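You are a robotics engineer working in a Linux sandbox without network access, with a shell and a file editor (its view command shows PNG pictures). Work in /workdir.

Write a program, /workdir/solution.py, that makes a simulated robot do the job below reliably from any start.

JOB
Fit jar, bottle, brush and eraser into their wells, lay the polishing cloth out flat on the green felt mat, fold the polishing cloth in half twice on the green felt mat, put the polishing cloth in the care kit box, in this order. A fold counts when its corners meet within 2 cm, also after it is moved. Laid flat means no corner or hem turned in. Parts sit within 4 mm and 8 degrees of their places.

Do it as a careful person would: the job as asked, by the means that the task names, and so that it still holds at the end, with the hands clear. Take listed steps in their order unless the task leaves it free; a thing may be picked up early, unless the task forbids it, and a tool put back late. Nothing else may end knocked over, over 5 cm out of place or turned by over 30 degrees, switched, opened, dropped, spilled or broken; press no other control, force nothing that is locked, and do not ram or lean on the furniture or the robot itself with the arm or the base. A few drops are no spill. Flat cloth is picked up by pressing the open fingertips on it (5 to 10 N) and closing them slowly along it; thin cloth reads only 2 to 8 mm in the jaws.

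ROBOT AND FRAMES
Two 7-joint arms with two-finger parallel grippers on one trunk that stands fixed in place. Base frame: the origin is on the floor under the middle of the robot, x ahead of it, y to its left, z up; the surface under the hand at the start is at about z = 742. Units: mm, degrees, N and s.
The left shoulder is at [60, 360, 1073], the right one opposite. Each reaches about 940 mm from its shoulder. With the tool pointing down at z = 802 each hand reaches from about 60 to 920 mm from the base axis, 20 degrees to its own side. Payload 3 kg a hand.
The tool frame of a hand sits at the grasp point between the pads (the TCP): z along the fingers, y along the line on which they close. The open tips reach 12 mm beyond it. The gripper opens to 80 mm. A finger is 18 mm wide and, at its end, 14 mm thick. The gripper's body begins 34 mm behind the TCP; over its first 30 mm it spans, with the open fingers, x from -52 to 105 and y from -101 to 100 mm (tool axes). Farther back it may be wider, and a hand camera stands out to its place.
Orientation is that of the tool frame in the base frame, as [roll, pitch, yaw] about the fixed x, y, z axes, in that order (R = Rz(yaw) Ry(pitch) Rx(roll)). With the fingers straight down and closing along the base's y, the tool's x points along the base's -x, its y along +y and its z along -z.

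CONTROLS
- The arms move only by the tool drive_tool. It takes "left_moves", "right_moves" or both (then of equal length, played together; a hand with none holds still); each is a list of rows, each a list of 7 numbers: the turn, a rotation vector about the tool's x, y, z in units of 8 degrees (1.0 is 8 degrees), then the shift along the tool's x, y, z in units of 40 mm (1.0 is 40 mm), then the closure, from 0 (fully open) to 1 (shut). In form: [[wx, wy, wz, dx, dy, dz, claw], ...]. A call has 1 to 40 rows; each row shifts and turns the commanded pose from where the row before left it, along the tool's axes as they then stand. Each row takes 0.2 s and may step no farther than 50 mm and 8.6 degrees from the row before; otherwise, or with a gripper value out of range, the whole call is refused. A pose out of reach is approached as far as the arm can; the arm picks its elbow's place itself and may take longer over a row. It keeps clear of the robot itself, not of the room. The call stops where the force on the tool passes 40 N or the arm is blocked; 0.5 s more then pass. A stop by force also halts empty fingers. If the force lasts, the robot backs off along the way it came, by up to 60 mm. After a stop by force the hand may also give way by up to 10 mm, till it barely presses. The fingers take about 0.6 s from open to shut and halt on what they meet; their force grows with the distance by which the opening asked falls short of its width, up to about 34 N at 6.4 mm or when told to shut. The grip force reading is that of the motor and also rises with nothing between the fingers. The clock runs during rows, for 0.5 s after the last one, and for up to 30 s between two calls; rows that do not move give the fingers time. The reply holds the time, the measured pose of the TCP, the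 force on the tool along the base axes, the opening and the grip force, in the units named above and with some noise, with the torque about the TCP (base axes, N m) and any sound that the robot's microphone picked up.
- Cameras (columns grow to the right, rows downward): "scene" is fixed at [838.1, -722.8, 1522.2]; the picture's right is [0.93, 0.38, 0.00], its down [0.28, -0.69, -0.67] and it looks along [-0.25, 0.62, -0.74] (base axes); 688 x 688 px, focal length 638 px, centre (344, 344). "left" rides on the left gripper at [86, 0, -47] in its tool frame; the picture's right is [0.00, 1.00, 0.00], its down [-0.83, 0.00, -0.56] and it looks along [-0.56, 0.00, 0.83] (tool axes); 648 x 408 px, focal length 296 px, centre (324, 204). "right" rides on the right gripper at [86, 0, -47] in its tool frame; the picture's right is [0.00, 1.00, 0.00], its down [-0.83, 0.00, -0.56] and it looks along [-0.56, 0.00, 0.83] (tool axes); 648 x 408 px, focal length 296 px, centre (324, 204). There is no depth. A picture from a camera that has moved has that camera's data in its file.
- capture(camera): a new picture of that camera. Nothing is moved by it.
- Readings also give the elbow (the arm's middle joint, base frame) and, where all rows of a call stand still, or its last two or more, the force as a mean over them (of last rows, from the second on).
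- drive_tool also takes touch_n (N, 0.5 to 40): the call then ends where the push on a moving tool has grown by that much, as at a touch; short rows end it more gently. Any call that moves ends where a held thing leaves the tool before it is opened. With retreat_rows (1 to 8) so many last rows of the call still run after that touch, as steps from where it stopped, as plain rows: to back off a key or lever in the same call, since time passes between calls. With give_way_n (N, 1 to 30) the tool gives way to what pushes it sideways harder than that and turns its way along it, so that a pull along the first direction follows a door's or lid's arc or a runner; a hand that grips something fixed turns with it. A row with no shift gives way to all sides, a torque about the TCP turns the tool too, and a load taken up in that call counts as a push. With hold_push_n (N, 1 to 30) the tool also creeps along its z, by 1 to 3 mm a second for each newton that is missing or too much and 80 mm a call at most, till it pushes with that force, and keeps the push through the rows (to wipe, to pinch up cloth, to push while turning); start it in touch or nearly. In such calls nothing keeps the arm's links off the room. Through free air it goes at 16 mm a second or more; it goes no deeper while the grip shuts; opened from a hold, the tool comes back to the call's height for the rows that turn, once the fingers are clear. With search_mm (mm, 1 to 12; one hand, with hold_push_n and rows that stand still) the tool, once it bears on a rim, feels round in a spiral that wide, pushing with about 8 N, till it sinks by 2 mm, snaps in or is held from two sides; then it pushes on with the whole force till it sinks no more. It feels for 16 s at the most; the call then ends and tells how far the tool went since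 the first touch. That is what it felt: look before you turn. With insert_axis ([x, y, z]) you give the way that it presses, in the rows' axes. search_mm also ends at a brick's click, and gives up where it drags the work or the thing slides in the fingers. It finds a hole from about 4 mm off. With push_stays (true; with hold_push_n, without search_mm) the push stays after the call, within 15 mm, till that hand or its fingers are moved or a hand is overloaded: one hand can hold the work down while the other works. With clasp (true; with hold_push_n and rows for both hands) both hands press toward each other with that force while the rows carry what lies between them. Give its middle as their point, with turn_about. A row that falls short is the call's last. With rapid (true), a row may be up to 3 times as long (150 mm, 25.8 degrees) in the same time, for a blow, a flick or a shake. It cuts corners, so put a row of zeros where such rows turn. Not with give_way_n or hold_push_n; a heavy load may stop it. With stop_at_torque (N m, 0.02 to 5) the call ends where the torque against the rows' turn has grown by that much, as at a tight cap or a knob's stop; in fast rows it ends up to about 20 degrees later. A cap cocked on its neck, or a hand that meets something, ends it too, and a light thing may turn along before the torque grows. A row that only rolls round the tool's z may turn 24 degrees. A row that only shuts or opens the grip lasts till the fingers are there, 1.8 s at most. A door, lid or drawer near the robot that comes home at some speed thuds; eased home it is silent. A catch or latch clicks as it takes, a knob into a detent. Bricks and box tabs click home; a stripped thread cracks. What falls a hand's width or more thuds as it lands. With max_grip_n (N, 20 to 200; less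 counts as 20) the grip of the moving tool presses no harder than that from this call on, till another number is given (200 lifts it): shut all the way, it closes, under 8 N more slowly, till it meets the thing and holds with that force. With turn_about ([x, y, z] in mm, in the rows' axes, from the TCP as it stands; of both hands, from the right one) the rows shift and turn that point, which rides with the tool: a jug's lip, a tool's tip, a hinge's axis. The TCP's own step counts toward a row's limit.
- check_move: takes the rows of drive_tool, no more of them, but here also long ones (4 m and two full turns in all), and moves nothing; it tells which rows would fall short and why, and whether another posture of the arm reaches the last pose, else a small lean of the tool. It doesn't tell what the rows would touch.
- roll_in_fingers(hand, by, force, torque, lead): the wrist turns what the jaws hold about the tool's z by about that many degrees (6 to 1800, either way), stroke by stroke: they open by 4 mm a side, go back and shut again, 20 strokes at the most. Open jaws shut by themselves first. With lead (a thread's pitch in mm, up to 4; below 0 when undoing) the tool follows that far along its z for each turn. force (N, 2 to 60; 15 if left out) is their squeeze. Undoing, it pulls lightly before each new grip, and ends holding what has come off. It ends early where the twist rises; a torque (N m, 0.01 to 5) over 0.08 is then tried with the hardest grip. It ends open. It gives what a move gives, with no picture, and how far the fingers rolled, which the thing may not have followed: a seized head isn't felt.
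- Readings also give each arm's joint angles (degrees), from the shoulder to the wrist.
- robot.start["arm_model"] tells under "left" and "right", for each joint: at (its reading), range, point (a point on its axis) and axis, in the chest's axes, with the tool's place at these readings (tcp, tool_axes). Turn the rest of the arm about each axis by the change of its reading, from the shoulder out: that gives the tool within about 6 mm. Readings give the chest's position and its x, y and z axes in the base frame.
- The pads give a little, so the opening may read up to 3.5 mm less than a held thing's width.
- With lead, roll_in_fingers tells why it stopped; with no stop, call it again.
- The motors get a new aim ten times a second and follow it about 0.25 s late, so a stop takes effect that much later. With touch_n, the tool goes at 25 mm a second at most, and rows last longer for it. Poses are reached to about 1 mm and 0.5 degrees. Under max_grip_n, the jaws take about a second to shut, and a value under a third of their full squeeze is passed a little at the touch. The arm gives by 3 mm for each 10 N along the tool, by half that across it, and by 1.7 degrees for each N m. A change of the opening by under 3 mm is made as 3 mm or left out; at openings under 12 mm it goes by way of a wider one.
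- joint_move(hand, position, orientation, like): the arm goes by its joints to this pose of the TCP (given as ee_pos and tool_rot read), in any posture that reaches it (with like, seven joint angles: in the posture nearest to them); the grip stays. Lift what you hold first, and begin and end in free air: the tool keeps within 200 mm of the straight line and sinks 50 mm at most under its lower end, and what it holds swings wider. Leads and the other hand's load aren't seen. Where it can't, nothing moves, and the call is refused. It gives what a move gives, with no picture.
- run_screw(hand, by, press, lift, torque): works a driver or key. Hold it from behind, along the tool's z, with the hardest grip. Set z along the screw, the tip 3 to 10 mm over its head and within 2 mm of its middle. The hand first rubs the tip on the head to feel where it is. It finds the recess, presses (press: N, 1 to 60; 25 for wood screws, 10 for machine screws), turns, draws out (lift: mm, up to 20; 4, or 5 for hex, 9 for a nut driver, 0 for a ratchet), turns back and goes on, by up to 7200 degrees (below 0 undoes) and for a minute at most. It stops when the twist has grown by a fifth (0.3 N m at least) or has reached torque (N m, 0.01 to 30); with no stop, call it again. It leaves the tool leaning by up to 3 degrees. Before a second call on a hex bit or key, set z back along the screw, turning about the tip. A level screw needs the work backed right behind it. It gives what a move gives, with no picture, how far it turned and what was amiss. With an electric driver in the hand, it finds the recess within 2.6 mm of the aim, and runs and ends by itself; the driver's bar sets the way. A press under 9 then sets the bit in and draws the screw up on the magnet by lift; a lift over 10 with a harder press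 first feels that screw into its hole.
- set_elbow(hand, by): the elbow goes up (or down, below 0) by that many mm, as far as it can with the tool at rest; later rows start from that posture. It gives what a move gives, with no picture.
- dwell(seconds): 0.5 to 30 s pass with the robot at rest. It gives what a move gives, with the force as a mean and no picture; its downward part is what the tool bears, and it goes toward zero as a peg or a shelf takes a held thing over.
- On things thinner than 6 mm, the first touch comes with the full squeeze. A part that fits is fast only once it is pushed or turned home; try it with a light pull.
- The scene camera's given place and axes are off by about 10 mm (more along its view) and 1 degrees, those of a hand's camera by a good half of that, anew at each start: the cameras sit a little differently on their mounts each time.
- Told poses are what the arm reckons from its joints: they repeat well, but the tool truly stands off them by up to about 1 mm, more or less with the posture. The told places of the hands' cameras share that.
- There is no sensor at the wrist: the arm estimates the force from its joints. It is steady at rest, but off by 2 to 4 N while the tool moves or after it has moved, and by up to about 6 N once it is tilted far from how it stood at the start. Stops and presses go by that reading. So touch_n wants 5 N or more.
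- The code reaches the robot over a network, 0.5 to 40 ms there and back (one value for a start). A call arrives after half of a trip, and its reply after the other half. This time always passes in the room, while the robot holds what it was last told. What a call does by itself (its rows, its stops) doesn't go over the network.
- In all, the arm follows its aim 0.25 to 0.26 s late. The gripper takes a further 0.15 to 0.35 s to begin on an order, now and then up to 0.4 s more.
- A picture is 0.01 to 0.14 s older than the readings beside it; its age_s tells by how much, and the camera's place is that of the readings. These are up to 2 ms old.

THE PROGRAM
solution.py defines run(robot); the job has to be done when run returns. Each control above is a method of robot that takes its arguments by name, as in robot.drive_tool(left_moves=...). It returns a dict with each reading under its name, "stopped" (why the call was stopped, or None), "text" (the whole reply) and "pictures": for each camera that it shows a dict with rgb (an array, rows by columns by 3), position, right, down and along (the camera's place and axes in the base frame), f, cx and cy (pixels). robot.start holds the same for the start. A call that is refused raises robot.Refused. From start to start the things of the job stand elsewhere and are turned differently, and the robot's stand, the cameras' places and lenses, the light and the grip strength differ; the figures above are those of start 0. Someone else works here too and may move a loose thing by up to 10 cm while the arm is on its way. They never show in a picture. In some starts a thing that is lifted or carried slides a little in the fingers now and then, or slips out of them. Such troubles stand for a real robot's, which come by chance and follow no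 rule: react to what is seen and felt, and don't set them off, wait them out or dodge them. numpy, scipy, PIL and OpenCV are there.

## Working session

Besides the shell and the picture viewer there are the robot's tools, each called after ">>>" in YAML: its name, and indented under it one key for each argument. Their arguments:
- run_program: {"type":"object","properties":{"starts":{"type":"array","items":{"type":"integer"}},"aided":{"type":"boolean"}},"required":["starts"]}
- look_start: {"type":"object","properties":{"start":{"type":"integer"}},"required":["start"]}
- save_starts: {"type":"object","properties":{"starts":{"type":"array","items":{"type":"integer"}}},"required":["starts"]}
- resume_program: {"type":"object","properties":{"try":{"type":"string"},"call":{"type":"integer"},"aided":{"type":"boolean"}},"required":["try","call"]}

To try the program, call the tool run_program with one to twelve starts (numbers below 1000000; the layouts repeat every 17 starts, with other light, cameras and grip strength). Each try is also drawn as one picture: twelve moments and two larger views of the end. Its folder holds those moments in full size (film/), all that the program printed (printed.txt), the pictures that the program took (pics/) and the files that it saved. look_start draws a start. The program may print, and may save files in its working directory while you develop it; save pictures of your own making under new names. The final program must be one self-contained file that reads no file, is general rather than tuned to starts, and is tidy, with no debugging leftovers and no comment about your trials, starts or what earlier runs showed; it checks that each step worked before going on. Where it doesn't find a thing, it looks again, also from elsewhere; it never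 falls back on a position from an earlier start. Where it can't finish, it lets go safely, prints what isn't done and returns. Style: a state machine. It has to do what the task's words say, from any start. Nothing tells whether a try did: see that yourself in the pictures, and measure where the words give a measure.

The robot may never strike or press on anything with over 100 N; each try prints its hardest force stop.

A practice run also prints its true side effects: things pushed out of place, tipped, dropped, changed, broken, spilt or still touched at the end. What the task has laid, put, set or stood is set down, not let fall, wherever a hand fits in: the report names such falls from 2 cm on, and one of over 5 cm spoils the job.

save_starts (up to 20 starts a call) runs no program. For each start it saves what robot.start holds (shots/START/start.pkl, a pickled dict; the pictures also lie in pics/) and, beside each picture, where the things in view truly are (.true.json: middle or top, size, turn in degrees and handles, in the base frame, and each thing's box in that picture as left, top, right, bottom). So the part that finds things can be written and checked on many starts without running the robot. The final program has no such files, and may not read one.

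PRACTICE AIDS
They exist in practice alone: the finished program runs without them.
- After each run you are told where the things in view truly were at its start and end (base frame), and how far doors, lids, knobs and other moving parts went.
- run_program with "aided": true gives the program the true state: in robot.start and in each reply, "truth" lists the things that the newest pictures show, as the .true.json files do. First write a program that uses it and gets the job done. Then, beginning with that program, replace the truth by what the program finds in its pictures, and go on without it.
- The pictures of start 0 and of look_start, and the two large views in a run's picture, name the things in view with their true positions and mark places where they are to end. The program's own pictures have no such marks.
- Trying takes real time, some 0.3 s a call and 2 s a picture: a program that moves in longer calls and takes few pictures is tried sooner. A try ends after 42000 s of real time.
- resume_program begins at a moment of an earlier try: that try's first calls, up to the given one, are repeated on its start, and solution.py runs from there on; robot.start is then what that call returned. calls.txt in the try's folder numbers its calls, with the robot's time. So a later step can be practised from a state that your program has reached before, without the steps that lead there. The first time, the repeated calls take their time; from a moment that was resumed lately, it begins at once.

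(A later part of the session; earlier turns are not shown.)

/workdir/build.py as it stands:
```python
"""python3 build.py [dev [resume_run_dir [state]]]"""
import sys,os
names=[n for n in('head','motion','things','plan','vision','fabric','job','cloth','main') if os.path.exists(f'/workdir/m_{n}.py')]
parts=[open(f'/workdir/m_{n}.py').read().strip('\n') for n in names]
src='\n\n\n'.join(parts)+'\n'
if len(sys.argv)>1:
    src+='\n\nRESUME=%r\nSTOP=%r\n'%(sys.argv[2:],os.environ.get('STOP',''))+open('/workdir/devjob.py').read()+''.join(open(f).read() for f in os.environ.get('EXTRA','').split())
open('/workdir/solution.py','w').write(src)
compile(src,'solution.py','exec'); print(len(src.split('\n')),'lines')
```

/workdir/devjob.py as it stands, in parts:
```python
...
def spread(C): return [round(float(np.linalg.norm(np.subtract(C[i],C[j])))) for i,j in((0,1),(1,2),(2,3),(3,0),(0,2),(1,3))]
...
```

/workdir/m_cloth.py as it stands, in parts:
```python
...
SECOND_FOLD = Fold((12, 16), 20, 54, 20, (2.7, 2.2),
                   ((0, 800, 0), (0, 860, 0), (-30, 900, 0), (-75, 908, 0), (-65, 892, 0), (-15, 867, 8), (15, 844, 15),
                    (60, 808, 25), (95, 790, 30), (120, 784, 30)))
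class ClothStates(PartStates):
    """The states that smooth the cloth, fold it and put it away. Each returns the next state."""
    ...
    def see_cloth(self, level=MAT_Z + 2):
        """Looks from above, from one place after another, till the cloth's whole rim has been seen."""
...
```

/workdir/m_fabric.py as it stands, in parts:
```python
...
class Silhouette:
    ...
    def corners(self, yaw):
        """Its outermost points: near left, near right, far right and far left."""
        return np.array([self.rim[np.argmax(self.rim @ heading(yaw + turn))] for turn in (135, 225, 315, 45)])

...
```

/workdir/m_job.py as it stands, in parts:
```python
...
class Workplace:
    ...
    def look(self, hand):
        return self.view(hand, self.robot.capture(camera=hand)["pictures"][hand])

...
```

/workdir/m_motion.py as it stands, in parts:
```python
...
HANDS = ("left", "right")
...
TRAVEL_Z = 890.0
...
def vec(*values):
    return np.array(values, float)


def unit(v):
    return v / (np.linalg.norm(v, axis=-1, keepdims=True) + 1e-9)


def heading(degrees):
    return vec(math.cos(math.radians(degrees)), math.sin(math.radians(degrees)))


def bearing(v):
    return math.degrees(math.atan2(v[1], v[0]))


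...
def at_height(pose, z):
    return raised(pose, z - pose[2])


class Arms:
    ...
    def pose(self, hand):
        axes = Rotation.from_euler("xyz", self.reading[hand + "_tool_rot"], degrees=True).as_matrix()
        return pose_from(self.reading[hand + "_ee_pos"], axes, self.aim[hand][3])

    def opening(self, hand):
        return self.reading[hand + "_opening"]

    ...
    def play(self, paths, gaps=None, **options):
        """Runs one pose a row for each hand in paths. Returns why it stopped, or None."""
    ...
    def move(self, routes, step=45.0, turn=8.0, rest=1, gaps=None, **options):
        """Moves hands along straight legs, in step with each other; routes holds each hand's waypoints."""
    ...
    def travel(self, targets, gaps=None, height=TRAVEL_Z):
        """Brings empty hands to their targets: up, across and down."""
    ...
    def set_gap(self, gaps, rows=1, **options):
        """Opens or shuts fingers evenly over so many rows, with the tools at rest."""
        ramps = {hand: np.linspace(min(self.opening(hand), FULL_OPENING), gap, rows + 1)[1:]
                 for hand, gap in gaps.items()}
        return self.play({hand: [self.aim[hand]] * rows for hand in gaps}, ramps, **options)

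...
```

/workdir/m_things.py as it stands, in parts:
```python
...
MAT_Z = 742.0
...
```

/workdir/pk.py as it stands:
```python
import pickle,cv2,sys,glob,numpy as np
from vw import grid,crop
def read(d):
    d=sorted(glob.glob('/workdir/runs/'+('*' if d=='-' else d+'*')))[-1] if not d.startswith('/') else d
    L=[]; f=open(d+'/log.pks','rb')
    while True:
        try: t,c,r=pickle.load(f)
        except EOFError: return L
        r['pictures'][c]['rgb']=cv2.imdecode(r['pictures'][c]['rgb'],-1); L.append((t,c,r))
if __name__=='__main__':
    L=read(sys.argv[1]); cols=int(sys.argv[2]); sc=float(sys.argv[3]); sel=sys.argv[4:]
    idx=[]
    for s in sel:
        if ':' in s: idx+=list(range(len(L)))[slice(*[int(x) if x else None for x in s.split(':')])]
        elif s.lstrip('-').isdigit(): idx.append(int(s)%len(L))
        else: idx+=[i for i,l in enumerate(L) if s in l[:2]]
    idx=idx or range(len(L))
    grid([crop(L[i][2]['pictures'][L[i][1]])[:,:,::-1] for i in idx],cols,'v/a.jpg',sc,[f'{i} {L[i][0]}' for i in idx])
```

```bash
cd /workdir && cat m_vision.py
```

```text
# ---------------------------------------------------------------------------
# Pictures
# ---------------------------------------------------------------------------

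ORANGE, YELLOW, GREEN, PALE, DARK, FELT, GLARE = (1 << bit for bit in range(7))


class Camera:
    """What has been learnt about a hand camera: its white, and how it sits on its mount."""

    def __init__(self):
        self.white = None
        self.mount = Frame.upright(0, 0, 0, 0)

    def balance(self, views):
        """Takes the pale table for white; its tint comes from what is not overexposed."""
        pixels = np.vstack([view.rgb[::3, ::3].reshape(-1, 3) for view in views]).astype(float)
        pale = pixels[pixels.min(axis=1) > 0.75 * pixels.max(axis=1)]
        level = np.percentile(pale.mean(axis=1), 85)
        pale = pale[pale.max(axis=1) < 250]
        tint = np.median(pale[pale.sum(axis=1) >= np.percentile(pale.sum(axis=1), 90)], axis=0)
        self.white = tint / tint.mean() * (level if level < 250 else 290)


class View:
    """One picture of a hand camera, with the tool's frame and opening at that moment."""

    def __init__(self, camera, picture, tool, opening):
        self.camera, self.tool = camera, tool
        self.screens = list(tool(finger_points(opening)).reshape(2, -1, 3))
        self.rgb = picture["rgb"]
        self.told = Frame(picture["position"], np.array([picture[k] for k in ("right", "down", "along")]).T)
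        self.focal, self.centre = picture["f"], vec(picture["cx"] - 0.5, picture["cy"] - 0.5)

    @property
    def frame(self):
        return self.told @ self.camera.mount

    def project(self, points, frame=None):
        local = (frame or self.frame).inverse()(points)
        return local[..., :2] / np.maximum(local[..., 2:], 1.0) * self.focal + self.centre

    def ground(self, pixels, z):
        """Where the rays through pixels meet the level z."""
        rays = np.insert((pixels - self.centre) / self.focal, 2, 1.0, axis=-1) @ self.frame.axes.T
        return self.frame.origin + rays * (z - self.frame.origin[2]) / np.minimum(rays[..., 2:], -0.05)

    @cached_property
    def colours(self):
        return cv2.GaussianBlur((self.rgb / self.camera.white).astype(np.float32), (0, 0), 0.7)

    @cached_property
    def classes(self):
        hue, saturation, value = cv2.split(cv2.cvtColor(cv2.GaussianBlur(self.colours, (0, 0), 1.0), cv2.COLOR_RGB2HSV))
        strong = (saturation > 0.27) & (value > 0.1)
        return (ORANGE * (strong & (hue < 36)) + YELLOW * (strong & (hue > 35) & (hue < 75))
                + GREEN * (strong & (hue > 146) & (hue < 175)) + PALE * ((saturation < 0.15) & (value > 0.5))
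                + GLARE * ((value > 1.2) | (self.rgb.max(axis=2) > 250)) + DARK * (value < 0.3)
                + FELT * ((hue > 75) & (hue < 175) & (value < 0.72) & (saturation > 0.03)))

    def behind(self, *screens):
        """The same picture, less what further convex bodies (given by their points) hide."""
        view = copy(self)
        view.screens = self.screens + list(screens)
        return view

    @property
    def clear(self):
        """The part of the picture that the fingers and other screens leave free."""
        mask = np.ones(self.rgb.shape[:2], np.uint8)
        for screen in self.screens:
            if self.frame.inverse()(screen)[:, 2].min() > 5:
                cv2.fillConvexPoly(mask, cv2.convexHull(self.project(screen).astype(np.int32)), 0)
        return cv2.erode(mask, np.ones((9, 9)), borderValue=0) > 0

    def lookup(self, image, pixels):
        column = np.clip(pixels[..., 0] + 0.5, 0, image.shape[1] - 1).astype(int)
        row = np.clip(pixels[..., 1] + 0.5, 0, image.shape[0] - 1).astype(int)
        return image[row, column]


# ---------------------------------------------------------------------------
# Finding things by their colours
# ---------------------------------------------------------------------------


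@dataclass
class Probes:
    """Points in a thing's frame that should (or, around it, should not) show some colour classes."""
    points: np.ndarray
    classes: np.ndarray
    inside: np.ndarray
    normals: np.ndarray = None

    @staticmethod
    def flat(*groups):
        return Probes(np.vstack([points for points, _, _ in groups]),
                      np.concatenate([[classes] * len(points) for points, classes, _ in groups]),
                      np.concatenate([[inside] * len(points) for points, _, inside in groups]))

    def agreement(self, views, origins, axes):
        """How well the pictures agree, from 0 to 1, with the thing standing at each of origins."""
        hits, seen, facing = np.zeros((3, 2, len(origins)))
        points = origins[:, None] + self.points @ axes.T
        for view in views:
            weights = np.ones(points.shape[:2])
            if self.normals is not None:
                frontal = np.sum(unit(view.frame.origin - points) * (self.normals @ axes.T), axis=-1)
                weights = np.where(self.inside, np.maximum(frontal - 0.15, 0), np.abs(frontal) < 0.3)
            pixels = view.project(points)
            shown = weights * view.lookup(view.clear, pixels)
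            right = shown * ((view.lookup(view.classes, pixels) & self.classes > 0) == self.inside)
            for k, group in enumerate((self.inside, ~self.inside)):
                hits[k] += right[:, group].sum(axis=1)
                seen[k] += shown[:, group].sum(axis=1)
                facing[k] += weights[:, group].sum(axis=1) / len(views)
        return np.prod(hits / (np.maximum(seen, 0.6 * facing) + 1e-9), axis=0)

    def search(self, views, spots, attitudes, pivot=(0, 0, 0)):
        """The best agreement and its frame among attitudes, with the thing's point pivot on one of spots."""
        best = (0.0, None)
        for axes, first in product(attitudes, range(0, len(spots), 2000)):
            origins = spots[first:first + 2000] - axes @ pivot
            scores = self.agreement(views, origins, axes)
            if scores.max() > best[0]:
                best = (scores.max(), Frame(origins[scores.argmax()], axes))
        return best


def around(centre, reach, step):
    steps = np.arange(-reach, reach + 1e-6, step)
    return lattice(centre[0] + steps, centre[1] + steps, (centre[2],))


def rectangle(centre, size, z, spacing, margin=0.0):
    """Points along a rectangle's sides, counter-clockwise, and their tangents."""
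    corners = np.array([(1, -1), (1, 1), (-1, 1), (-1, -1), (1, -1)]) * np.array(size) / 2 + centre
    points, tangents = [], []
    for start, end in zip(corners, corners[1:]):
        length = np.linalg.norm(end - start)
        for along in np.linspace(margin + spacing / 4, length - margin - spacing / 4, max(2, round(length / spacing))):
            points.append((*(start + unit(end - start) * along), z))
            tangents.append((*unit(end - start), 0))
    return np.array(points), np.array(tangents)


def circle(centre, radius, z, count):
    angles = np.arange(count) * 2 * np.pi / count
    spokes = np.c_[np.cos(angles), np.sin(angles), 0 * angles]
    return vec(*centre, z) + radius * spokes, np.cross(UP, spokes)


def find_mat(views):
    probes = Probes.flat((rectangle((0, 0), np.subtract(MAT_SIZE, 30), 0, 40)[0], FELT, True),
                         (rectangle((0, 0), np.add(MAT_SIZE, 30), 0, 40)[0], FELT, False))
    return probes.search(views, around((720, 0, MAT_Z), 300, 10), [turned(yaw) for yaw in (0, -4, 4, -8, 8)])


def find_box(views, mat):
    floor = lattice(np.linspace(-125, 50, 6), np.linspace(-85, 85, 6), (TRAY_FLOOR - MAT_Z,))
    insert = rectangle((101, 0), (66, 190), INSERT_TOP - MAT_Z, 25)[0]
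    walls = rectangle((0, 0), np.add(BOX_SIZE, 2), BOX_TOP - MAT_Z - 4, 12)[0]
    probes = Probes.flat((np.vstack([floor, insert]), PALE, True), (walls, PALE, False))
    score, box = probes.search(views, mat(around((0, -280, 0), 200, 8)), [turned(yaw) for yaw in range(-30, 31, 6)])
    if box is None:
        return score, box
    return probes.search(views, around(box.origin, 9, 1.5), [turned(box.yaw + yaw) for yaw in range(-4, 5)])


# ---------------------------------------------------------------------------
# Measuring things by their edges
# ---------------------------------------------------------------------------


@dataclass
class Model:
    """A thing to fit. outline(view, place) gives edge points and tangents in the thing's frame."""
    place: Frame
    outline: object
    freedom: tuple
    darker_inside: bool = False
    support: float = 0.0


def mat_outline(view, place):
    return rectangle((0, 0), MAT_SIZE, 0, 14, margin=6)


def box_outline(seated):
    """The rims of the empty wells, and the lines where the dark walls meet the tray's pale floor."""
    level = INSERT_TOP - MAT_Z
    rims = [circle(part.well, (part.size[0] + WELL_PLAY) / 2, level, 36) if part.round else
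            rectangle(part.well, np.add(part.size[1::-1], WELL_PLAY), level, 4, margin=2)
            for part in PARTS if part not in seated]
    walls, tangents = rectangle((0, 0), BOX_INSIDE, 0, 14, margin=20)
    walls, tangents = walls[walls[:, 0] < 35], tangents[walls[:, 0] < 35]

    def outline(view, place):
        from_inside = np.sum((place.inverse()(view.frame.origin) - walls) * np.cross(UP, tangents), axis=1) > 0
        lines = walls + np.where(from_inside, TRAY_FLOOR - MAT_Z, BOX_TOP - MAT_Z)[:, None] * UP, -tangents
        return tuple(np.vstack(column) for column in zip(lines, *rims))
    return outline


def find_edges(view, model, reach):
    """Searches across a model's outline. Returns the model's points, the pixels found and their normals."""
    points, tangents = model.outline(view, model.place)
    pixels = view.project(model.place(points))
    forward = view.project(model.place(points + tangents)) - pixels
    shown = view.lookup(view.clear, pixels)
    points, pixels, forward = points[shown], pixels[shown], forward[shown]
    if not len(points):
        return points, pixels, pixels, 0
    scale = view.focal / np.linalg.norm(model.place(points) - view.frame.origin, axis=1)
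    forward = unit(forward)
    outward = forward[:, ::-1] * (-1, 1)
    widest = max(3.0, reach * scale.max())
    offsets = np.arange(-widest - 2, widest + 2.01, 0.25)
    across = (pixels[:, None] + offsets[:, None] * outward[:, None]).astype(np.float32)
    profile = sum(cv2.remap(view.colours, across + (shift * forward[:, None]).astype(np.float32), None,
                            cv2.INTER_LINEAR, borderMode=cv2.BORDER_REPLICATE) for shift in (-2, -1, 0, 1, 2)) / 5
    slope = 4 * ndimage.gaussian_filter1d(profile, 2.5, axis=1, order=1)
    grey = slope.mean(axis=2)
    tint = np.linalg.norm(slope - grey[..., None], axis=2)
    strength = grey if model.darker_inside else np.hypot(grey, 3 * tint)
    limit = np.maximum(3.0, reach * scale)[:, None]
    peaks = (strength >= ndimage.maximum_filter1d(strength, 3, axis=1)) & (np.abs(offsets) < limit)
    best = np.argmax(strength * peaks * (1 - 0.6 * (offsets / limit) ** 2), axis=1)
    good = (strength * peaks)[np.arange(len(best)), best] > 0.015
    found = pixels + offsets[best][:, None] * outward
    return points[good], found[good], outward[good], len(points)


def fit(models, views, reaches, cameras=()):
    """Moves models, and the mounts of cameras, till their outlines lie on the edges in views."""
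    anchors = [model.place for model in models] + [Frame.upright(0, 0, 0, 0)] * len(cameras)
    freedom = np.array([model.freedom for model in models] + [(6, 6, 6, 0.7, 0.7, 0.7)] * len(cameras), float)
    free = freedom > 0

    def apply(values):
        changes = np.zeros(freedom.shape)
        changes[free] = values * freedom[free]
        frames = [anchor.nudged(change) for anchor, change in zip(anchors, changes)]
        for model, frame in zip(models, frames):
            model.place = frame
        for camera, frame in zip(cameras, frames[len(models):]):
            camera.mount = frame

    def misses(model, view, points, pixels, normals, count):
        return np.sum((view.project(model.place(points)) - pixels) * normals, axis=1)

    def residuals(values):
        apply(values)
        return np.concatenate([misses(*sighting) for sighting in sightings] + [0.3 * values])

    values = np.zeros(free.sum())
    for reach in reaches:
        sightings = [(model, view, *find_edges(view, model, reach)) for model in models for view in views]
        values = least_squares(residuals, values, loss="cauchy", f_scale=max(0.5, reach / 3), max_nfev=15).x
        apply(values)
    for model in models:
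        own = [sighting for sighting in sightings if sighting[0] is model]
        model.support = sum(np.sum(np.abs(misses(*s)) < 1.2) for s in own) / max(20, sum(s[-1] for s in own))


# ---------------------------------------------------------------------------
# The looks of the parts
# ---------------------------------------------------------------------------


@dataclass(frozen=True)
class Band:
    """A slice of a part in one colour: a prism with rounded corners and rounded lower and upper edges."""
    low: float
    high: float
    length: float
    width: float
    corner: float
    roundings: tuple
    colour: int

    def ring(self, z, inset=0.0, count=48):
        angles = (np.arange(count) + 0.5) * 2 * np.pi / count
        spokes = np.c_[np.cos(angles), np.sin(angles), 0 * angles]
        core = vec(self.length / 2 - self.corner, self.width / 2 - self.corner, 0)
        return np.sign(spokes) * core + spokes * (self.corner - inset) + z * UP

    @cached_property
    def vertices(self):
        under, over = self.roundings
        arc = [(1 - math.sin(angle), 1 - math.cos(angle)) for angle in np.radians((0, 30, 60, 90))]
        return np.vstack([self.ring(self.low + under * rise, under * inset) for rise, inset in arc]
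                         + [self.ring(self.high - over * rise, over * inset) for rise, inset in arc])

    def side(self, z, inset=0.0):
        """Evenly spread points round the side, and their normals."""
        points, tangents = resample(self.ring(z, inset), 8.0)
        return points, np.cross(tangents, UP)


LOOKS = {
    JAR: (Band(0, 29.6, 50.4, 50.4, 25.2, (2.2, 0), ORANGE), Band(29.6, 43, 50, 50, 25, (0, 1.4), YELLOW)),
    BOTTLE: (Band(0, 17.2, 34, 34, 17, (3.2, 0), PALE), Band(17.2, 60.3, 34.4, 34.4, 17.2, (0, 0), GREEN),
             Band(60.3, 74.4, 34.2, 34.2, 17.1, (0, 9), PALE), Band(74.4, 92, 24.4, 24.4, 12.2, (0, 1.1), GREEN)),
    BRUSH: (Band(0, 20.5, 68, 24, 2, (0, 0), DARK), Band(20.5, 36, 72.2, 28, 4.6, (0.8, 4), ORANGE)),
    ERASER: (Band(0, 32, 50.3, 18.5, 2.3, (2.3, 2.3), YELLOW),),
}


def resample(loop, spacing):
    """Evenly spaced points and tangents along a closed polygon."""
    loop = np.vstack([loop, loop[:1]])
    legs = np.diff(loop, axis=0)
    run = np.concatenate([[0], np.cumsum(np.linalg.norm(legs, axis=1))])
    stations = np.arange(spacing / 2, run[-1], spacing)
    leg = np.searchsorted(run, stations) - 1
    return loop[leg] + unit(legs[leg]) * (stations - run[leg])[:, None], unit(legs[leg])


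def part_outline(part, sunk=-1.0):
    """The outlines of a part's bands, less what nearer bands hide and what is sunk in a well."""
    def outline(view, place):
        bands, hulls, edges = LOOKS[part], [], []
        eye = place.inverse()(view.frame.origin)[2]
        for band in bands:
            pixels = view.project(place(band.vertices)).astype(np.float32)
            order = cv2.convexHull(pixels, returnPoints=False)[:, 0]
            hulls.append(pixels[order])
            edges.append(resample(band.vertices[order], 2.0))
        for k, (points, tangents) in enumerate(edges):
            nearer = hulls[k + 1:] * bool(eye > bands[k].high) + hulls[:k] * bool(eye < bands[k].low)
            bare = [all(cv2.pointPolygonTest(hull, pixel.tolist(), True) < -1 for hull in nearer)
                    for pixel in view.project(place(points))]
            bare &= points[:, 2] > sunk
            edges[k] = points[bare], tangents[bare]
        return tuple(np.vstack(column) for column in zip(*edges))
    return outline


@cache
def part_probes(part):
    bands, groups = LOOKS[part], []
    top = bands[-1]
    for band in bands:
        for z in np.linspace(band.low, band.high, 2 + math.ceil((band.high - band.low) / 12))[1:-1]:
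            groups.append((*band.side(z), band.colour, True))
            groups.append((*band.side(z, -5), top.colour, False))
    for inset in (3, top.width / 3):
        face = top.side(top.high, inset)[0]
        groups.append((face, np.tile(UP, (len(face), 1)), top.colour | GLARE * (part is JAR), True))
        face = bands[0].side(0, inset)[0]
        groups.append((face, np.tile(-UP, (len(face), 1)), bands[0].colour, True))
    for z, rise, band in ((top.high + 3.5, 1, top), (-3.5, -1, bands[0])):
        rim, normals = band.side(z, -3.5)
        groups += [(rim, unit(normals + slope * rise * UP), top.colour, False) for slope in (0.4, 1, 2.5)]
    probes = Probes.flat(*[(points, colour, inside) for points, _, colour, inside in groups])
    probes.normals = np.vstack([normals for _, normals, _, _ in groups])
    return probes


def find_part(part, views, spots):
    """Looks for a part standing on one of spots. Returns how well the pictures agree, and its place."""
    colour = LOOKS[part][-1].colour
    tops = [view.project(spots + (part.size[2] - 2) * UP) for view in views]
    likely = np.any([view.lookup(view.clear & (view.classes & colour > 0), top) for view, top in zip(views, tops)], axis=0)
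    yaws = (0,) if part.round else range(0, 180, 15)
    score, place = part_probes(part).search(views, spots[likely], [turned(yaw) for yaw in yaws])
    if place is None:
        return score, place
    yaws = (0,) if part.round else (-8, -4, 0, 4, 8)
    return part_probes(part).search(views, around(place.origin, 4, 1), [turned(place.yaw + yaw) for yaw in yaws])


def fit_part(part, views, place, shift, turn):
    """Fits a part by its edges; shift and turn give its freedom along and about its own axes."""
    model = Model(place, part_outline(part), (*shift, *(turn * vec(1, 1, not part.round))))
    fit([model], views, (5, 3, 1.5))
    return model


def find_any_way(part, views, spots):
    """Looks for a part standing, lying or leaning over one of spots. Returns its merit and its place."""
    probes = part_probes(part)
    colours = sum({band.colour for band in LOOKS[part]} - {PALE, DARK})
    votes = sum(view.lookup(view.classes & colours > 0, view.project(spots + 22 * UP)).astype(int) for view in views)
    spots = spots[votes >= min(2, len(views))]
    best = (0.0, None)
    for pitch, roll in [(pitch, 0) for pitch in (0, 30, 60, 90, 120, 180)] + [(0, 30), (0, 60), (0, 90)] * (not part.round):
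        leaning = (pitch + roll) % 90 > 0
        height = np.abs(turned(0, pitch, roll)[2]) @ part.size / 2
        attitudes = [turned(yaw, pitch, roll) for yaw in range(0, 360, 24)]
        score, place = probes.search(views, spots + height * UP, attitudes, part.middle)
        if score < 0.15:
            continue
        for step in (4, 4, 2, 2, 1):
            nudges = np.vstack([np.zeros(3), UP, -UP] + [np.eye(3)[:2], -np.eye(3)[:2]] * leaning) * 2 * step
            steps = (0, -step, step)
            score, place = probes.search(views, place(part.middle) + lattice(steps, steps, steps if leaning else (0,)),
                                         Rotation.from_rotvec(nudges, degrees=True).as_matrix() @ place.axes, part.middle)
        plumb = np.abs(place.axes[2]).round()
        model = fit_part(part, views, place, *((vec(5, 5, 5), 8) if leaning else (5 * (1 - plumb), 8 * plumb)))
        merit = 0.7 * model.support + 0.3 * score - 0.08 * leaning - 0.03 * bool(pitch + roll)
        if merit > best[0]:
            best = merit, plainest(part, model.place)
    return best


def plainest(part, place):
    """Of the frames that give a part the same look, the one that is nearest to upright and has a level y."""
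    if part is ERASER and place.tilt > 90:
        place = place @ Frame((0, 0, part.size[2]), turned(0, 0, 180))
    if place.tilt < UPRIGHT:
        return Frame.upright(*place.origin, place.yaw)
    return place @ Frame.upright(0, 0, 0, bearing(place.axes[2]) * part.round)
```

```bash
cd /workdir && cat > x2.py <<'EOF'

def tr(job,tag,hand='left'):
    SPY.tag=tag; job.look(hand); t=SPY.known.get('polishing cloth'); print('\n',tag,t[0],spread(t[0]),t[2:],[job.arms.opening(h) for h in HANDS],[job.arms.force(h)[2] for h in HANDS],[job.arms.pose(h)[2] for h in HANDS],end='')
def bear(a,poses,force):
    touch={h:MAT_Z+14.5+p[4]/10 for h,p in poses.items()}
    a.move({h:[at_height(p,touch[h]+3)] for h,p in poses.items()},step=15)
    Q={h:at_height(p,touch[h]-.55*force) for h,p in poses.items()}
    a.move({h:[p] for h,p in Q.items()},step=3); return Q
def close(a,Q,*stages):
    for gap in stages:
        for _ in range(5):
            now=max(a.opening(h) for h in Q)
            if gap and now<gap+3: break
            gaps=np.linspace(now,gap,1+max(1,round((now-gap)/5)))[1:] if gap else [0]
            if not a.play({h:[Q[h]]*len(gaps) for h in Q},dict.fromkeys(Q,gaps),max_grip_n=200 if gap else 20): break
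            a.move({h:[Q[h]] for h in Q},gaps={h:a.opening(h) for h in Q})
        a.gap.update(dict.fromkeys(Q,gap))
def lay(job,P,u,path=SECOND_FOLD.path):
    a=job.arms
    def W(rows): return {h:[vec(*(P[h][:2]+u*s),z,*P[h][3:5],sd*t) for s,z,t in rows] for h,sd in zip(HANDS,(1,-1))}
    a.move(W(path[:4]),step=22,rest=2); tr(job,'hang'); job.look('right')
    a.move(W(path[4:]),step=15,rest=0); tr(job,'down')
    a.set_gap(dict.fromkeys(HANDS,24)); a.move(W([(150,815,30)]),step=15,rest=0)
    a.move({h:[at_height(P[h],TRAVEL_Z)-vec(*heading(P[h][3])*50,0,0,0,0)] for h in HANDS},rest=0); tr(job,'end')
VAR={63:(14,22,58,20,23,16)}
def fold_twice(self):
    n=int(os.path.basename(os.getcwd())[:3]); a=self.arms
    il,ir,gap,force,stop,pitch=VAR[n]
    c=self.see_cloth(); K=c.corners(c.yaw); L=(K[0]+K[3])/2; R=(K[1]+K[2])/2; d=unit(R-L); yaw=bearing(d)+90; u=-heading(yaw)
    print('width',np.linalg.norm(L-R),yaw,L,R)
    P={'left':vec(*(L+d*il),790,yaw-90,pitch,-force/32),'right':vec(*(R-d*ir),790,yaw+90,pitch,force/32)}
    a.travel({h:at_height(P[h],TRAVEL_Z)-vec(*heading(P[h][3])*50,0,0,0,0) for h in HANDS},dict.fromkeys(HANDS,gap))
    a.move({h:[P[h]] for h in P},step=30)
    Q=bear(a,P,force); tr(self,'pressed'); close(a,Q,stop); tr(self,'gathered'); self.look('right')
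    Q={h:at_height(p,MAT_Z+14.5+pitch/10+2) for h,p in P.items()}
    a.move({h:[Q[h]] for h in Q},step=4); tr(self,'unloaded')
    close(a,Q,0); tr(self,'shut'); self.look('right')
    lay(self,P,u)
ClothStates.fold_twice=fold_twice
EOF
EXTRA=x2.py python3 build.py dev 058 fold_twice
```

```text
1656 lines
```

>>> resume_program:
  try: "058_start21"
  call: 279
  aided: true

```text
start 21: the program ran to its end; ended at 419 s after 36 calls; force stops 0; side effects: none; picture: runs/063_start21/film.png
truly, at the start (base frame, mm): shoe cream jar middle [575.0, 49.0, 763.0], turned 173.0 degrees; sole wash bottle middle [753.0, 34.0, 788.0], turned 107.0 degrees; polish brush middle [727.0, -106.0, 760.0], turned 113.0 degrees; suede eraser middle [575.0, -182.0, 758.0], turned 45.0 degrees; polishing cloth middle [705.0, 215.0, 753.0], its own corners [[593.0, 294.0, 744.0], [530.0, 177.0, 743.0], [818.0, 170.0, 743.0], [873.0, 269.0, 750.0]], 38% lying open; green felt mat top [710.0, -65.0, 742.0], turned 90.0 degrees; care kit box top [616.0, -370.0, 746.0], turned -90.0 degrees; care kit box middle [655.0, -370.0, 755.0], turned -90.0 degrees; number one cube middle [580.0, 490.0, 754.0], turned -96.0 degrees; harbour style block middle [642.0, 495.0, 754.0], turned -87.0 degrees
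truly, at the end (base frame, mm): shoe cream jar middle [757.0, -304.0, 771.0], turned 173.0 degrees; sole wash bottle middle [757.0, -361.0, 796.0], turned 108.0 degrees; polish brush middle [773.0, -428.0, 768.0], turned 90.0 degrees; suede eraser middle [736.0, -427.0, 766.0], turned 90.0 degrees; polishing cloth middle [612.0, -9.0, 749.0], its own corners [[687.0, 62.0, 744.0], [692.0, 64.0, 747.0], [691.0, 59.0, 749.0], [671.0, 61.0, 743.0]], 27% lying open; green felt mat top [710.0, -65.0, 742.0], turned 90.0 degrees; care kit box top [616.0, -370.0, 746.0], turned -90.0 degrees; dune style block middle [580.0, 580.0, 754.0], turned -90.0 degrees; care kit box middle [655.0, -370.0, 755.0], turned -90.0 degrees
fold_twice width 153.0130713370593 -0.7489217828238282 [673.5  71.5] [671.5 -81.5]

 pressed [[522, 72, 743], [826, 54, 744], [828, 48, 745], [525, 69, 745]] [305, 6, 304, 5, 307, 301] (0.51, 757.0) [56.5, 56.8] [np.float64(19.9), np.float64(23.9)] [np.float64(758.6), np.float64(758.2)]
 gathered [[543, 75, 743], [813, 60, 744], [815, 56, 745], [546, 71, 746]] [270, 5, 269, 6, 273, 267] (0.45, 761.0) [21.2, 22.3] [np.float64(19.7), np.float64(18.8)] [np.float64(758.2), np.float64(758.5)]
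 unloaded [[541, 75, 743], [811, 61, 744], [813, 58, 745], [542, 71, 746]] [270, 4, 271, 5, 273, 269] (0.45, 764.0) [22.3, 22.3] [np.float64(0.4), np.float64(-1.6)] [np.float64(760.9), np.float64(760.9)]
 shut [[541, 75, 743], [809, 56, 744], [809, 48, 745], [542, 71, 745]] [269, 8, 268, 5, 269, 267] (0.42, 783.0) [5.2, 2.3] [np.float64(0.8), np.float64(1.8)] [np.float64(761.4), np.float64(761.9)]
 hang [[745, 65, 758], [782, 54, 760], [786, 47, 763], [728, 62, 765]] [39, 9, 60, 19, 45, 55] (0.15, 913.0) [5.2, 2.3] [np.float64(-0.5), np.float64(0.1)] [np.float64(908.4), np.float64(908.8)]
 down [[688, 62, 744], [692, 64, 747], [692, 57, 749], [671, 61, 743]] [5, 7, 22, 17, 8, 22] (0.24, 792.0) [4.9, 2.3] [np.float64(-0.1), np.float64(0.1)] [np.float64(785.5), np.float64(785.5)]
 end [[687, 62, 744], [692, 64, 747], [691, 59, 749], [671, 61, 743]] [6, 5, 21, 16, 7, 22] (0.27, 782.0) [24.1, 24.1] [np.float64(0.8), np.float64(-0.4)] [np.float64(890.7), np.float64(891.0)]
```

```bash
cd /workdir && grep -v truth runs/063_start21/trace.txt | cut -c1-260 && python3 pk.py 063 3 0.7 
```

```text
== fold_twice  (after call 0)
#1 t=374.2 real 3 n=4   | r [675.1, 0.6, 889.0] [179.9, -0.3, -89.9] F[0.9, 1.7, -0.3] o80.0 g0
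#2 t=376.9 real 6 n=11   | r [653.8, -5.6, 1019.7] [-180.0, -10.1, -165.0] F[-0.2, 2.1, 0.5] o80.0 g0
#3 pic 0 right fold_twice
#4 t=377.9 real 2 n=1   | r [654.8, -6.0, 1019.6] [179.9, -10.1, -164.9] F[0.0, 1.3, 0.6] o80.0 g0
#5 t=379.8 real 4 n=7   | r [615.1, 2.9, 1020.8] [-179.8, -20.0, -124.0] F[0.4, 3.2, 0.7] o80.0 g0
#6 pic 1 right fold_twice
   > cloth share 0.532 yaw -3.6 [672.  -1.] [[519, 78], [515, -72], [828, -91], [828, 65]] [150, 314, 156, 309, 352, 342] TRUE ([306, 4, 307, 3, 307, 306], (0.52, 762.0))
#7 t=380.7 real 2 n=1   | l [429.8, 419.8, 1000.2] [179.8, 0.0, -179.9] F[0.0, 0.2, 0.0] o79.5 g0 | r [615.1, 2.9, 1020.7] [-179.9, -20.0, -124.1] F[0.4, 3.2, 0.7] o80.0 g0
#8 t=384.0 real 8 n=13   | l [673.6, 107.2, 890.9] [-179.3, 16.4, 89.3] F[-1.8, -1.6, 1.0] o59.7 g0 | r [671.8, -109.3, 889.4] [179.6, 16.2, -90.8] F[1.0, 1.5, 0.0] o57.1 g0
#9 t=385.6 real 2 n=5   | l [672.9, 57.2, 791.0] [-179.3, 16.4, 89.3] F[-1.4, -0.1, 0.1] o59.7 g0 | r [672.0, -59.1, 788.8] [179.4, 16.1, -90.8] F[-0.1, 0.6, 1.0] o57.1 g0
#10 t=386.7 real 7 n=3   | l [672.7, 56.4, 762.1] [-179.3, 16.4, 89.3] F[-0.3, 0.0, 0.8] o59.7 g0 | r [672.9, -58.5, 764.2] [-180.0, 16.1, -90.4] F[2.3, 1.7, 5.7] o57.1 g1
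#11 t=388.4 real 17 n=6   | l [674.0, 56.2, 758.6] [-179.9, 16.4, 89.2] F[-4.0, 0.0, 19.9] o56.5 g0 | r [673.1, -59.0, 758.2] [-179.9, 15.9, -90.5] F[-5.4, -2.7, 23.9] o56.8 g0
#12 pic 2 left pressed
#13 t=390.9 real 23 n=7 {'max_grip_n': 200} stopped in row 3 (right hand): the held thing left the tool; the commanded pose is now the measured one | l [675.1, 55.4, 759.3] [-179.9, 16.0, 89.3] F[-1.6, 0.2, 2.4] o40.3 g0 | r [675.3, -59.2, 758.9] [-179.9, 15.7
#14 t=392.4 real 12 n=2   | l [676.1, 55.6, 758.5] [-180.0, 16.4, 89.2] F[-1.7, -2.6, 22.2] o39.7 g2 | r [675.2, -59.4, 758.5] [180.0, 16.1, -90.7] F[1.6, -0.7, 19.8] o40.6 g0
#15 t=394.3 real 19 n=4 {'max_grip_n': 200} stopped in row 3 (right hand): the held thing left the tool; the commanded pose is now the measured one | l [677.1, 55.4, 758.7] [-180.0, 16.1, 89.1] F[0.9, 1.0, 5.5] o26.1 g0 | r [675.2, -59.2, 759.2] [180.0, 15.9, 
#16 t=395.8 real 14 n=2   | l [676.6, 56.0, 758.2] [179.9, 16.5, 89.1] F[4.9, -4.1, 18.4] o26.1 g0 | r [675.2, -59.0, 758.5] [-179.9, 16.1, -90.7] F[-1.2, -0.7, 26.0] o24.4 g4
#17 t=397.1 real 12 n=1 {'max_grip_n': 200} stopped in row 1 (right hand): the held thing left the tool; the commanded pose is now the measured one | l [677.1, 56.0, 758.6] [180.0, 16.1, 89.2] F[1.7, -1.7, 6.0] o21.2 g0 | r [675.9, -59.0, 758.8] [-179.8, 16.1,
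#18 t=398.0 real 9 n=2   | l [676.9, 55.9, 758.2] [179.9, 16.0, 89.2] F[4.0, -3.1, 19.7] o21.2 g0 | r [675.5, -59.0, 758.5] [-179.9, 16.0, -90.7] F[3.9, 0.0, 18.8] o22.3 g0
#19 pic 3 left gathered
#20 pic 4 right gathered
#21 t=400.2 real 17 n=5   | l [673.1, 57.7, 760.9] [-179.3, 15.8, 89.3] F[-0.8, 0.4, 0.4] o22.3 g0 | r [671.5, -59.2, 760.9] [179.5, 15.9, -90.9] F[0.8, 2.4, -1.6] o22.3 g0
#22 pic 5 left unloaded
#23 t=402.8 real 28 n=1 {'max_grip_n': 20}  | l [672.9, 57.2, 761.4] [-179.2, 16.1, 89.1] F[-1.6, -0.7, 0.8] o5.2 g22 | r [671.4, -58.6, 761.9] [179.6, 16.1, -90.8] F[1.0, 2.4, 1.8] o2.3 g22
#24 pic 6 left shut
#25 pic 7 right shut
#26 t=406.1 real 38 n=13   | l [748.8, 57.0, 908.4] [-179.9, 16.1, 89.2] F[0.3, -2.8, -0.5] o5.2 g22 | r [746.6, -60.0, 908.8] [-180.0, 16.0, -90.7] F[1.2, 2.6, 0.1] o2.3 g22
#27 pic 8 left hang
#28 pic 9 right hang
#29 t=410.3 real 61 n=18   | l [553.1, 58.8, 785.5] [150.2, 15.8, 89.3] F[2.4, -0.2, -0.1] o4.9 g22 | r [551.5, -57.7, 785.5] [-150.3, 16.1, -90.6] F[2.3, 2.6, 0.1] o2.3 g21
#30 pic 10 left down
#31 t=411.5 real 14 n=1   | l [553.2, 59.2, 785.2] [150.2, 15.8, 89.3] F[2.0, 0.5, 0.6] o24.1 g0 | r [551.4, -57.7, 785.5] [-150.3, 16.1, -90.6] F[2.1, 0.3, -0.4] o24.1 g0
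#32 t=412.7 real 10 n=3   | l [523.8, 60.0, 816.0] [150.2, 15.8, 89.3] F[1.0, 2.7, 0.1] o24.1 g0 | r [521.3, -57.5, 816.5] [-150.3, 16.1, -90.6] F[1.7, 0.3, -0.6] o24.1 g0
#33 t=414.7 real 5 n=4   | l [674.1, 107.8, 890.7] [-179.2, 16.0, 89.2] F[-0.2, 0.4, 0.8] o24.1 g0 | r [671.0, -109.5, 891.0] [179.2, 16.1, -90.7] F[1.9, 0.1, -0.4] o24.1 g0
#34 pic 11 left end
   cpu 0.8
#35 t=415.5 real 2 n=1   | l [673.9, 107.6, 890.6] [-179.3, 16.0, 89.2] F[0.4, -0.3, 0.7] o24.1 g0 | r [670.9, -109.6, 891.0] [179.3, 16.1, -90.7] F[1.6, 1.2, -0.5] o24.1 g0
#36 t=418.8 real 8 n=13   | l [429.7, 419.4, 999.9] [-179.9, 0.1, -179.9] F[-1.2, -0.9, 0.0] o79.8 g0 | r [428.8, -438.9, 1000.1] [180.0, -0.1, 179.9] F[0.1, 2.1, 0.4] o79.8 g0
```

View /workdir/v/a.jpg

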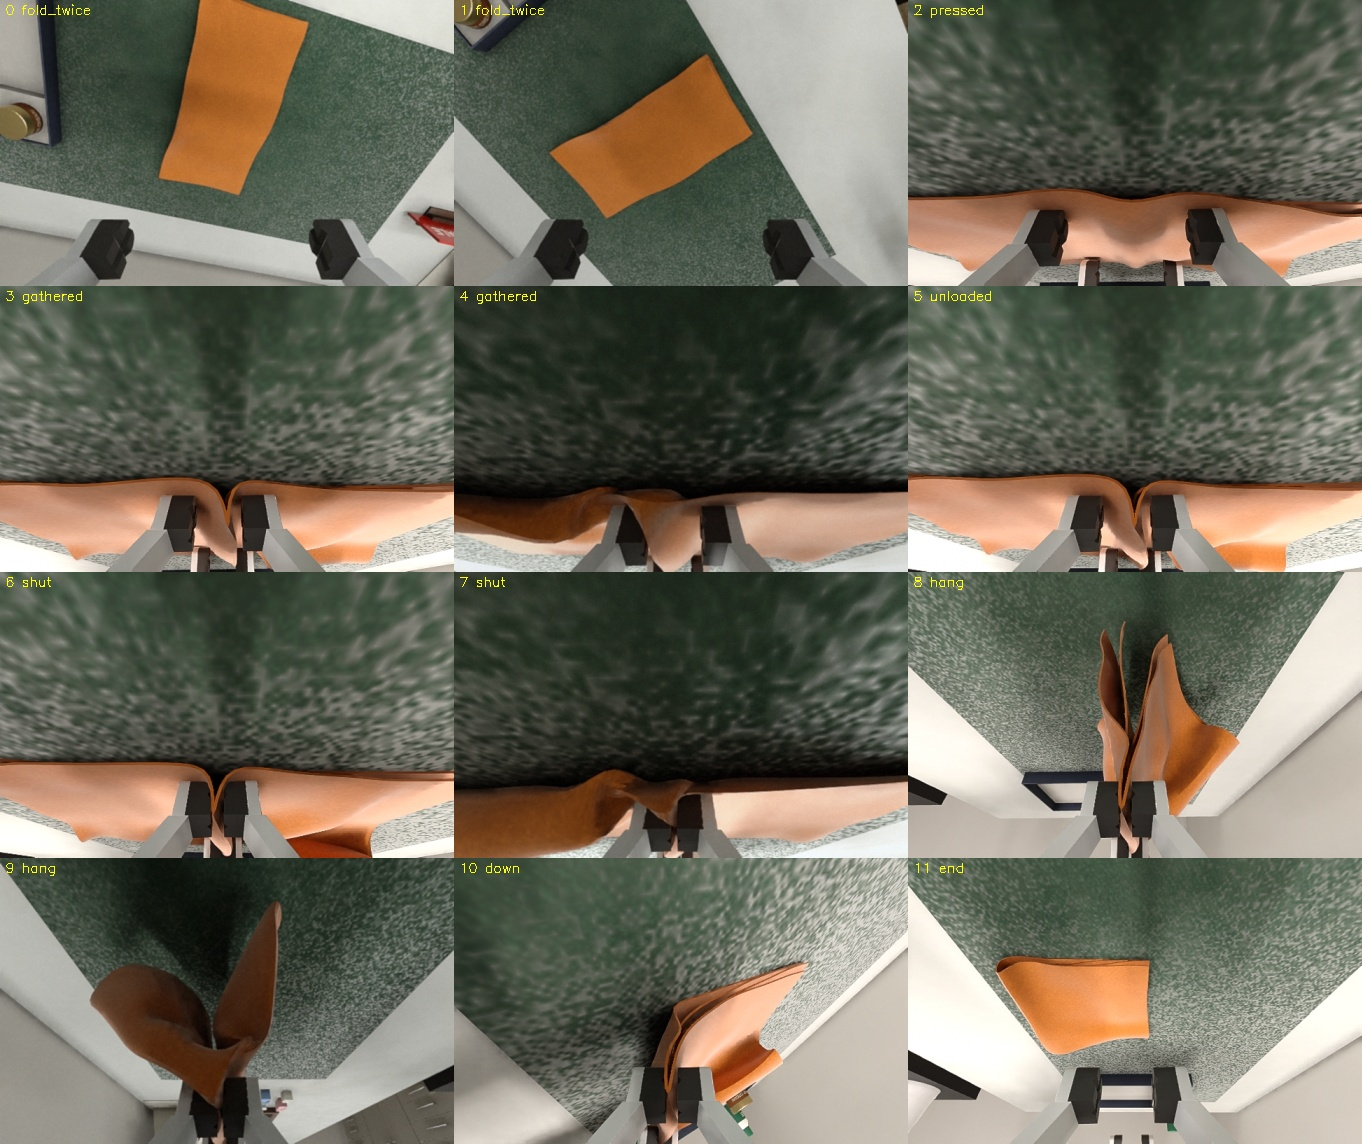

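```bash
cd /workdir && sed -i 's/^VAR=.*/VAR={64:(14,42,58,20,23,20),65:(14,42,58,10,23,20)}/' x2.py && sed -i 's/\[job.arms.force(h)\[2\] for h in HANDS\],\[job.arms.pose(h)\[2\] for h in HANDS\]/np.array([job.arms.force(h)[2] for h in HANDS])/' x2.py && EXTRA=x2.py python3 build.py dev 058 fold_twice
```

```text
1656 lines
```

>>> resume_program:
  try: "058_start21"
  call: 279
  aided: true

```text
start 21: the program ran to its end; ended at 415 s after 34 calls; force stops 0; side effects: none; picture: runs/064_start21/film.png
truly, at the start (base frame, mm): shoe cream jar middle [575.0, 49.0, 763.0], turned 173.0 degrees; sole wash bottle middle [753.0, 34.0, 788.0], turned 107.0 degrees; polish brush middle [727.0, -106.0, 760.0], turned 113.0 degrees; suede eraser middle [575.0, -182.0, 758.0], turned 45.0 degrees; polishing cloth middle [705.0, 215.0, 753.0], its own corners [[593.0, 294.0, 744.0], [530.0, 177.0, 743.0], [818.0, 170.0, 743.0], [873.0, 269.0, 750.0]], 38% lying open; green felt mat top [710.0, -65.0, 742.0], turned 90.0 degrees; care kit box top [616.0, -370.0, 746.0], turned -90.0 degrees; care kit box middle [655.0, -370.0, 755.0], turned -90.0 degrees; number one cube middle [580.0, 490.0, 754.0], turned -96.0 degrees; harbour style block middle [642.0, 495.0, 754.0], turned -87.0 degrees
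truly, at the end (base frame, mm): shoe cream jar middle [757.0, -304.0, 771.0], turned 173.0 degrees; sole wash bottle middle [757.0, -361.0, 796.0], turned 108.0 degrees; polish brush middle [773.0, -428.0, 768.0], turned 90.0 degrees; suede eraser middle [736.0, -427.0, 766.0], turned 90.0 degrees; polishing cloth middle [609.0, 1.0, 750.0], its own corners [[690.0, 65.0, 745.0], [694.0, 60.0, 747.0], [691.0, 67.0, 749.0], [675.0, 66.0, 743.0]], 26% lying open; green felt mat top [710.0, -65.0, 742.0], turned 90.0 degrees; care kit box top [616.0, -370.0, 746.0], turned -90.0 degrees; dune style block middle [580.0, 580.0, 754.0], turned -90.0 degrees; care kit box middle [655.0, -370.0, 755.0], turned -90.0 degrees
fold_twice width 152.52950534240907 -1.126984725477925 [673.5  72. ] [670.5 -80.5]

 pressed [[521, 76, 743], [825, 61, 744], [825, 66, 745], [521, 77, 746]] [304, 5, 304, 3, 304, 304] (0.51, 761.0) [56.5, 56.8] [19.5 19.9]
 gathered [[541, 77, 743], [810, 66, 744], [809, 70, 746], [540, 79, 746]] [269, 5, 269, 4, 268, 270] (0.44, 765.0) [21.5, 21.8] [21.3 19.3]
 unloaded [[540, 78, 743], [808, 67, 744], [806, 72, 746], [538, 79, 746]] [268, 6, 268, 4, 266, 270] (0.45, 766.0) [21.5, 21.8] [ 1.7 -0.7]
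 shut [[543, 80, 743], [807, 64, 744], [804, 70, 747], [541, 81, 744]] [264, 7, 263, 2, 261, 267] (0.42, 768.0) [3.5, 3.2] [ 1.2 -0.5]
 hang [[756, 65, 758], [764, 60, 757], [769, 68, 765], [735, 66, 758]] [9, 12, 35, 21, 15, 30] (0.11, 915.0) [3.5, 3.2] [-0.2 -1.6]
 down [[690, 65, 745], [694, 60, 748], [689, 67, 749], [675, 66, 743]] [7, 9, 15, 15, 5, 21] (0.24, 792.0) [3.5, 3.2] [ 0.2 -0.6]
 end [[690, 65, 745], [694, 60, 747], [691, 67, 749], [675, 66, 743]] [7, 8, 17, 15, 5, 20] (0.26, 782.0) [24.4, 24.1] [1.7 0.3]
```

>>> resume_program:
  try: "058_start21"
  call: 279
  aided: true

```text
start 21: the program ran to its end; ended at 411 s after 31 calls; force stops 0; side effects: none; picture: runs/065_start21/film.png
truly, at the start (base frame, mm): shoe cream jar middle [575.0, 49.0, 763.0], turned 173.0 degrees; sole wash bottle middle [753.0, 34.0, 788.0], turned 107.0 degrees; polish brush middle [727.0, -106.0, 760.0], turned 113.0 degrees; suede eraser middle [575.0, -182.0, 758.0], turned 45.0 degrees; polishing cloth middle [705.0, 215.0, 753.0], its own corners [[593.0, 294.0, 744.0], [530.0, 177.0, 743.0], [818.0, 170.0, 743.0], [873.0, 269.0, 750.0]], 38% lying open; green felt mat top [710.0, -65.0, 742.0], turned 90.0 degrees; care kit box top [616.0, -370.0, 746.0], turned -90.0 degrees; care kit box middle [655.0, -370.0, 755.0], turned -90.0 degrees; number one cube middle [580.0, 490.0, 754.0], turned -96.0 degrees; harbour style block middle [642.0, 495.0, 754.0], turned -87.0 degrees
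truly, at the end (base frame, mm): shoe cream jar middle [757.0, -304.0, 771.0], turned 173.0 degrees; sole wash bottle middle [757.0, -361.0, 796.0], turned 108.0 degrees; polish brush middle [773.0, -428.0, 768.0], turned 90.0 degrees; suede eraser middle [736.0, -427.0, 766.0], turned 90.0 degrees; polishing cloth middle [632.0, -19.0, 755.0], its own corners [[632.0, -46.0, 743.0], [750.0, -55.0, 755.0], [688.0, 73.0, 745.0], [682.0, 74.0, 743.0]], 30% lying open; green felt mat top [710.0, -65.0, 742.0], turned 90.0 degrees; care kit box top [616.0, -370.0, 746.0], turned -90.0 degrees; dune style block middle [580.0, 580.0, 754.0], turned -90.0 degrees; care kit box middle [655.0, -370.0, 755.0], turned -90.0 degrees
fold_twice width 153.00735276449953 -0.5617053325665466 [673.5  72. ] [672. -81.]

 pressed [[520, 75, 743], [825, 61, 744], [825, 66, 745], [520, 77, 746]] [305, 5, 305, 4, 305, 305] (0.51, 761.0) [56.8, 57.1] [10.8 11.6]
 gathered [[530, 75, 743], [818, 61, 744], [808, 68, 745], [536, 76, 744]] [288, 12, 272, 6, 278, 282] (0.47, 765.0) [21.2, 21.8] [10.2  9. ]
 unloaded [[530, 75, 743], [821, 61, 744], [810, 69, 745], [536, 76, 745]] [291, 14, 274, 6, 280, 285] (0.49, 766.0) [24.1, 21.2] [ 1.  -2.5]
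 shut [[529, 74, 743], [822, 56, 744], [809, 64, 745], [538, 77, 744]] [294, 15, 271, 10, 280, 285] (0.47, 765.0) [2.6, 2.3] [ 0.9 -0.3]
 hang [[647, -41, 743], [760, 1, 744], [768, 65, 758], [734, 71, 758]] [121, 66, 35, 143, 162, 76] (0.17, 912.0) [2.6, 2.3] [ 0.2 -0.7]
 down [[632, -46, 743], [750, -59, 752], [686, 71, 746], [682, 73, 744]] [119, 145, 5, 129, 129, 149] (0.28, 796.0) [2.6, 2.3] [-1.  -1.1]
 end [[632, -46, 743], [750, -55, 755], [688, 73, 745], [682, 74, 743]] [119, 143, 6, 130, 132, 146] (0.3, 794.0) [24.4, 24.1] [-0.2  0.4]
```

```bash
cd /workdir && python3 - <<'EOF'
s=open('x2.py').read()
s=s.replace("VAR={64:(14,42,58,20,23,20),65:(14,42,58,10,23,20)}","""VAR={66:(14,42,58,20,23,20),67:(12,44,58,26,23,20)}
PATH={66:((0,800,0),(0,860,0),(-50,898,0),(-110,906,0),(-100,888,0),(-35,884,0),(0,862,8),(30,838,15),(65,808,25),(95,790,30),(120,784,30)),
67:((0,800,0),(0,860,0),(-50,898,0),(-110,906,0),(-100,885,10),(-40,875,20),(20,850,30),(70,820,36),(120,792,38))}""")
s=s.replace("lay(self,P,u)","lay(self,P,u,PATH[n])")
s=s.replace("a.move(W(path[4:]),step=15,rest=0); tr(job,'down')","a.move(W(path[4:6]),step=15,rest=0); tr(job,'drag'); a.move(W(path[6:]),step=15,rest=0); tr(job,'down')")
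s=s.replace("tr(self,'pressed'); ","").replace("; tr(self,'unloaded')","")
open('x2.py','w').write(s)
EOF
EXTRA=x2.py python3 build.py dev 058 fold_twice
```

```text
1658 lines
```

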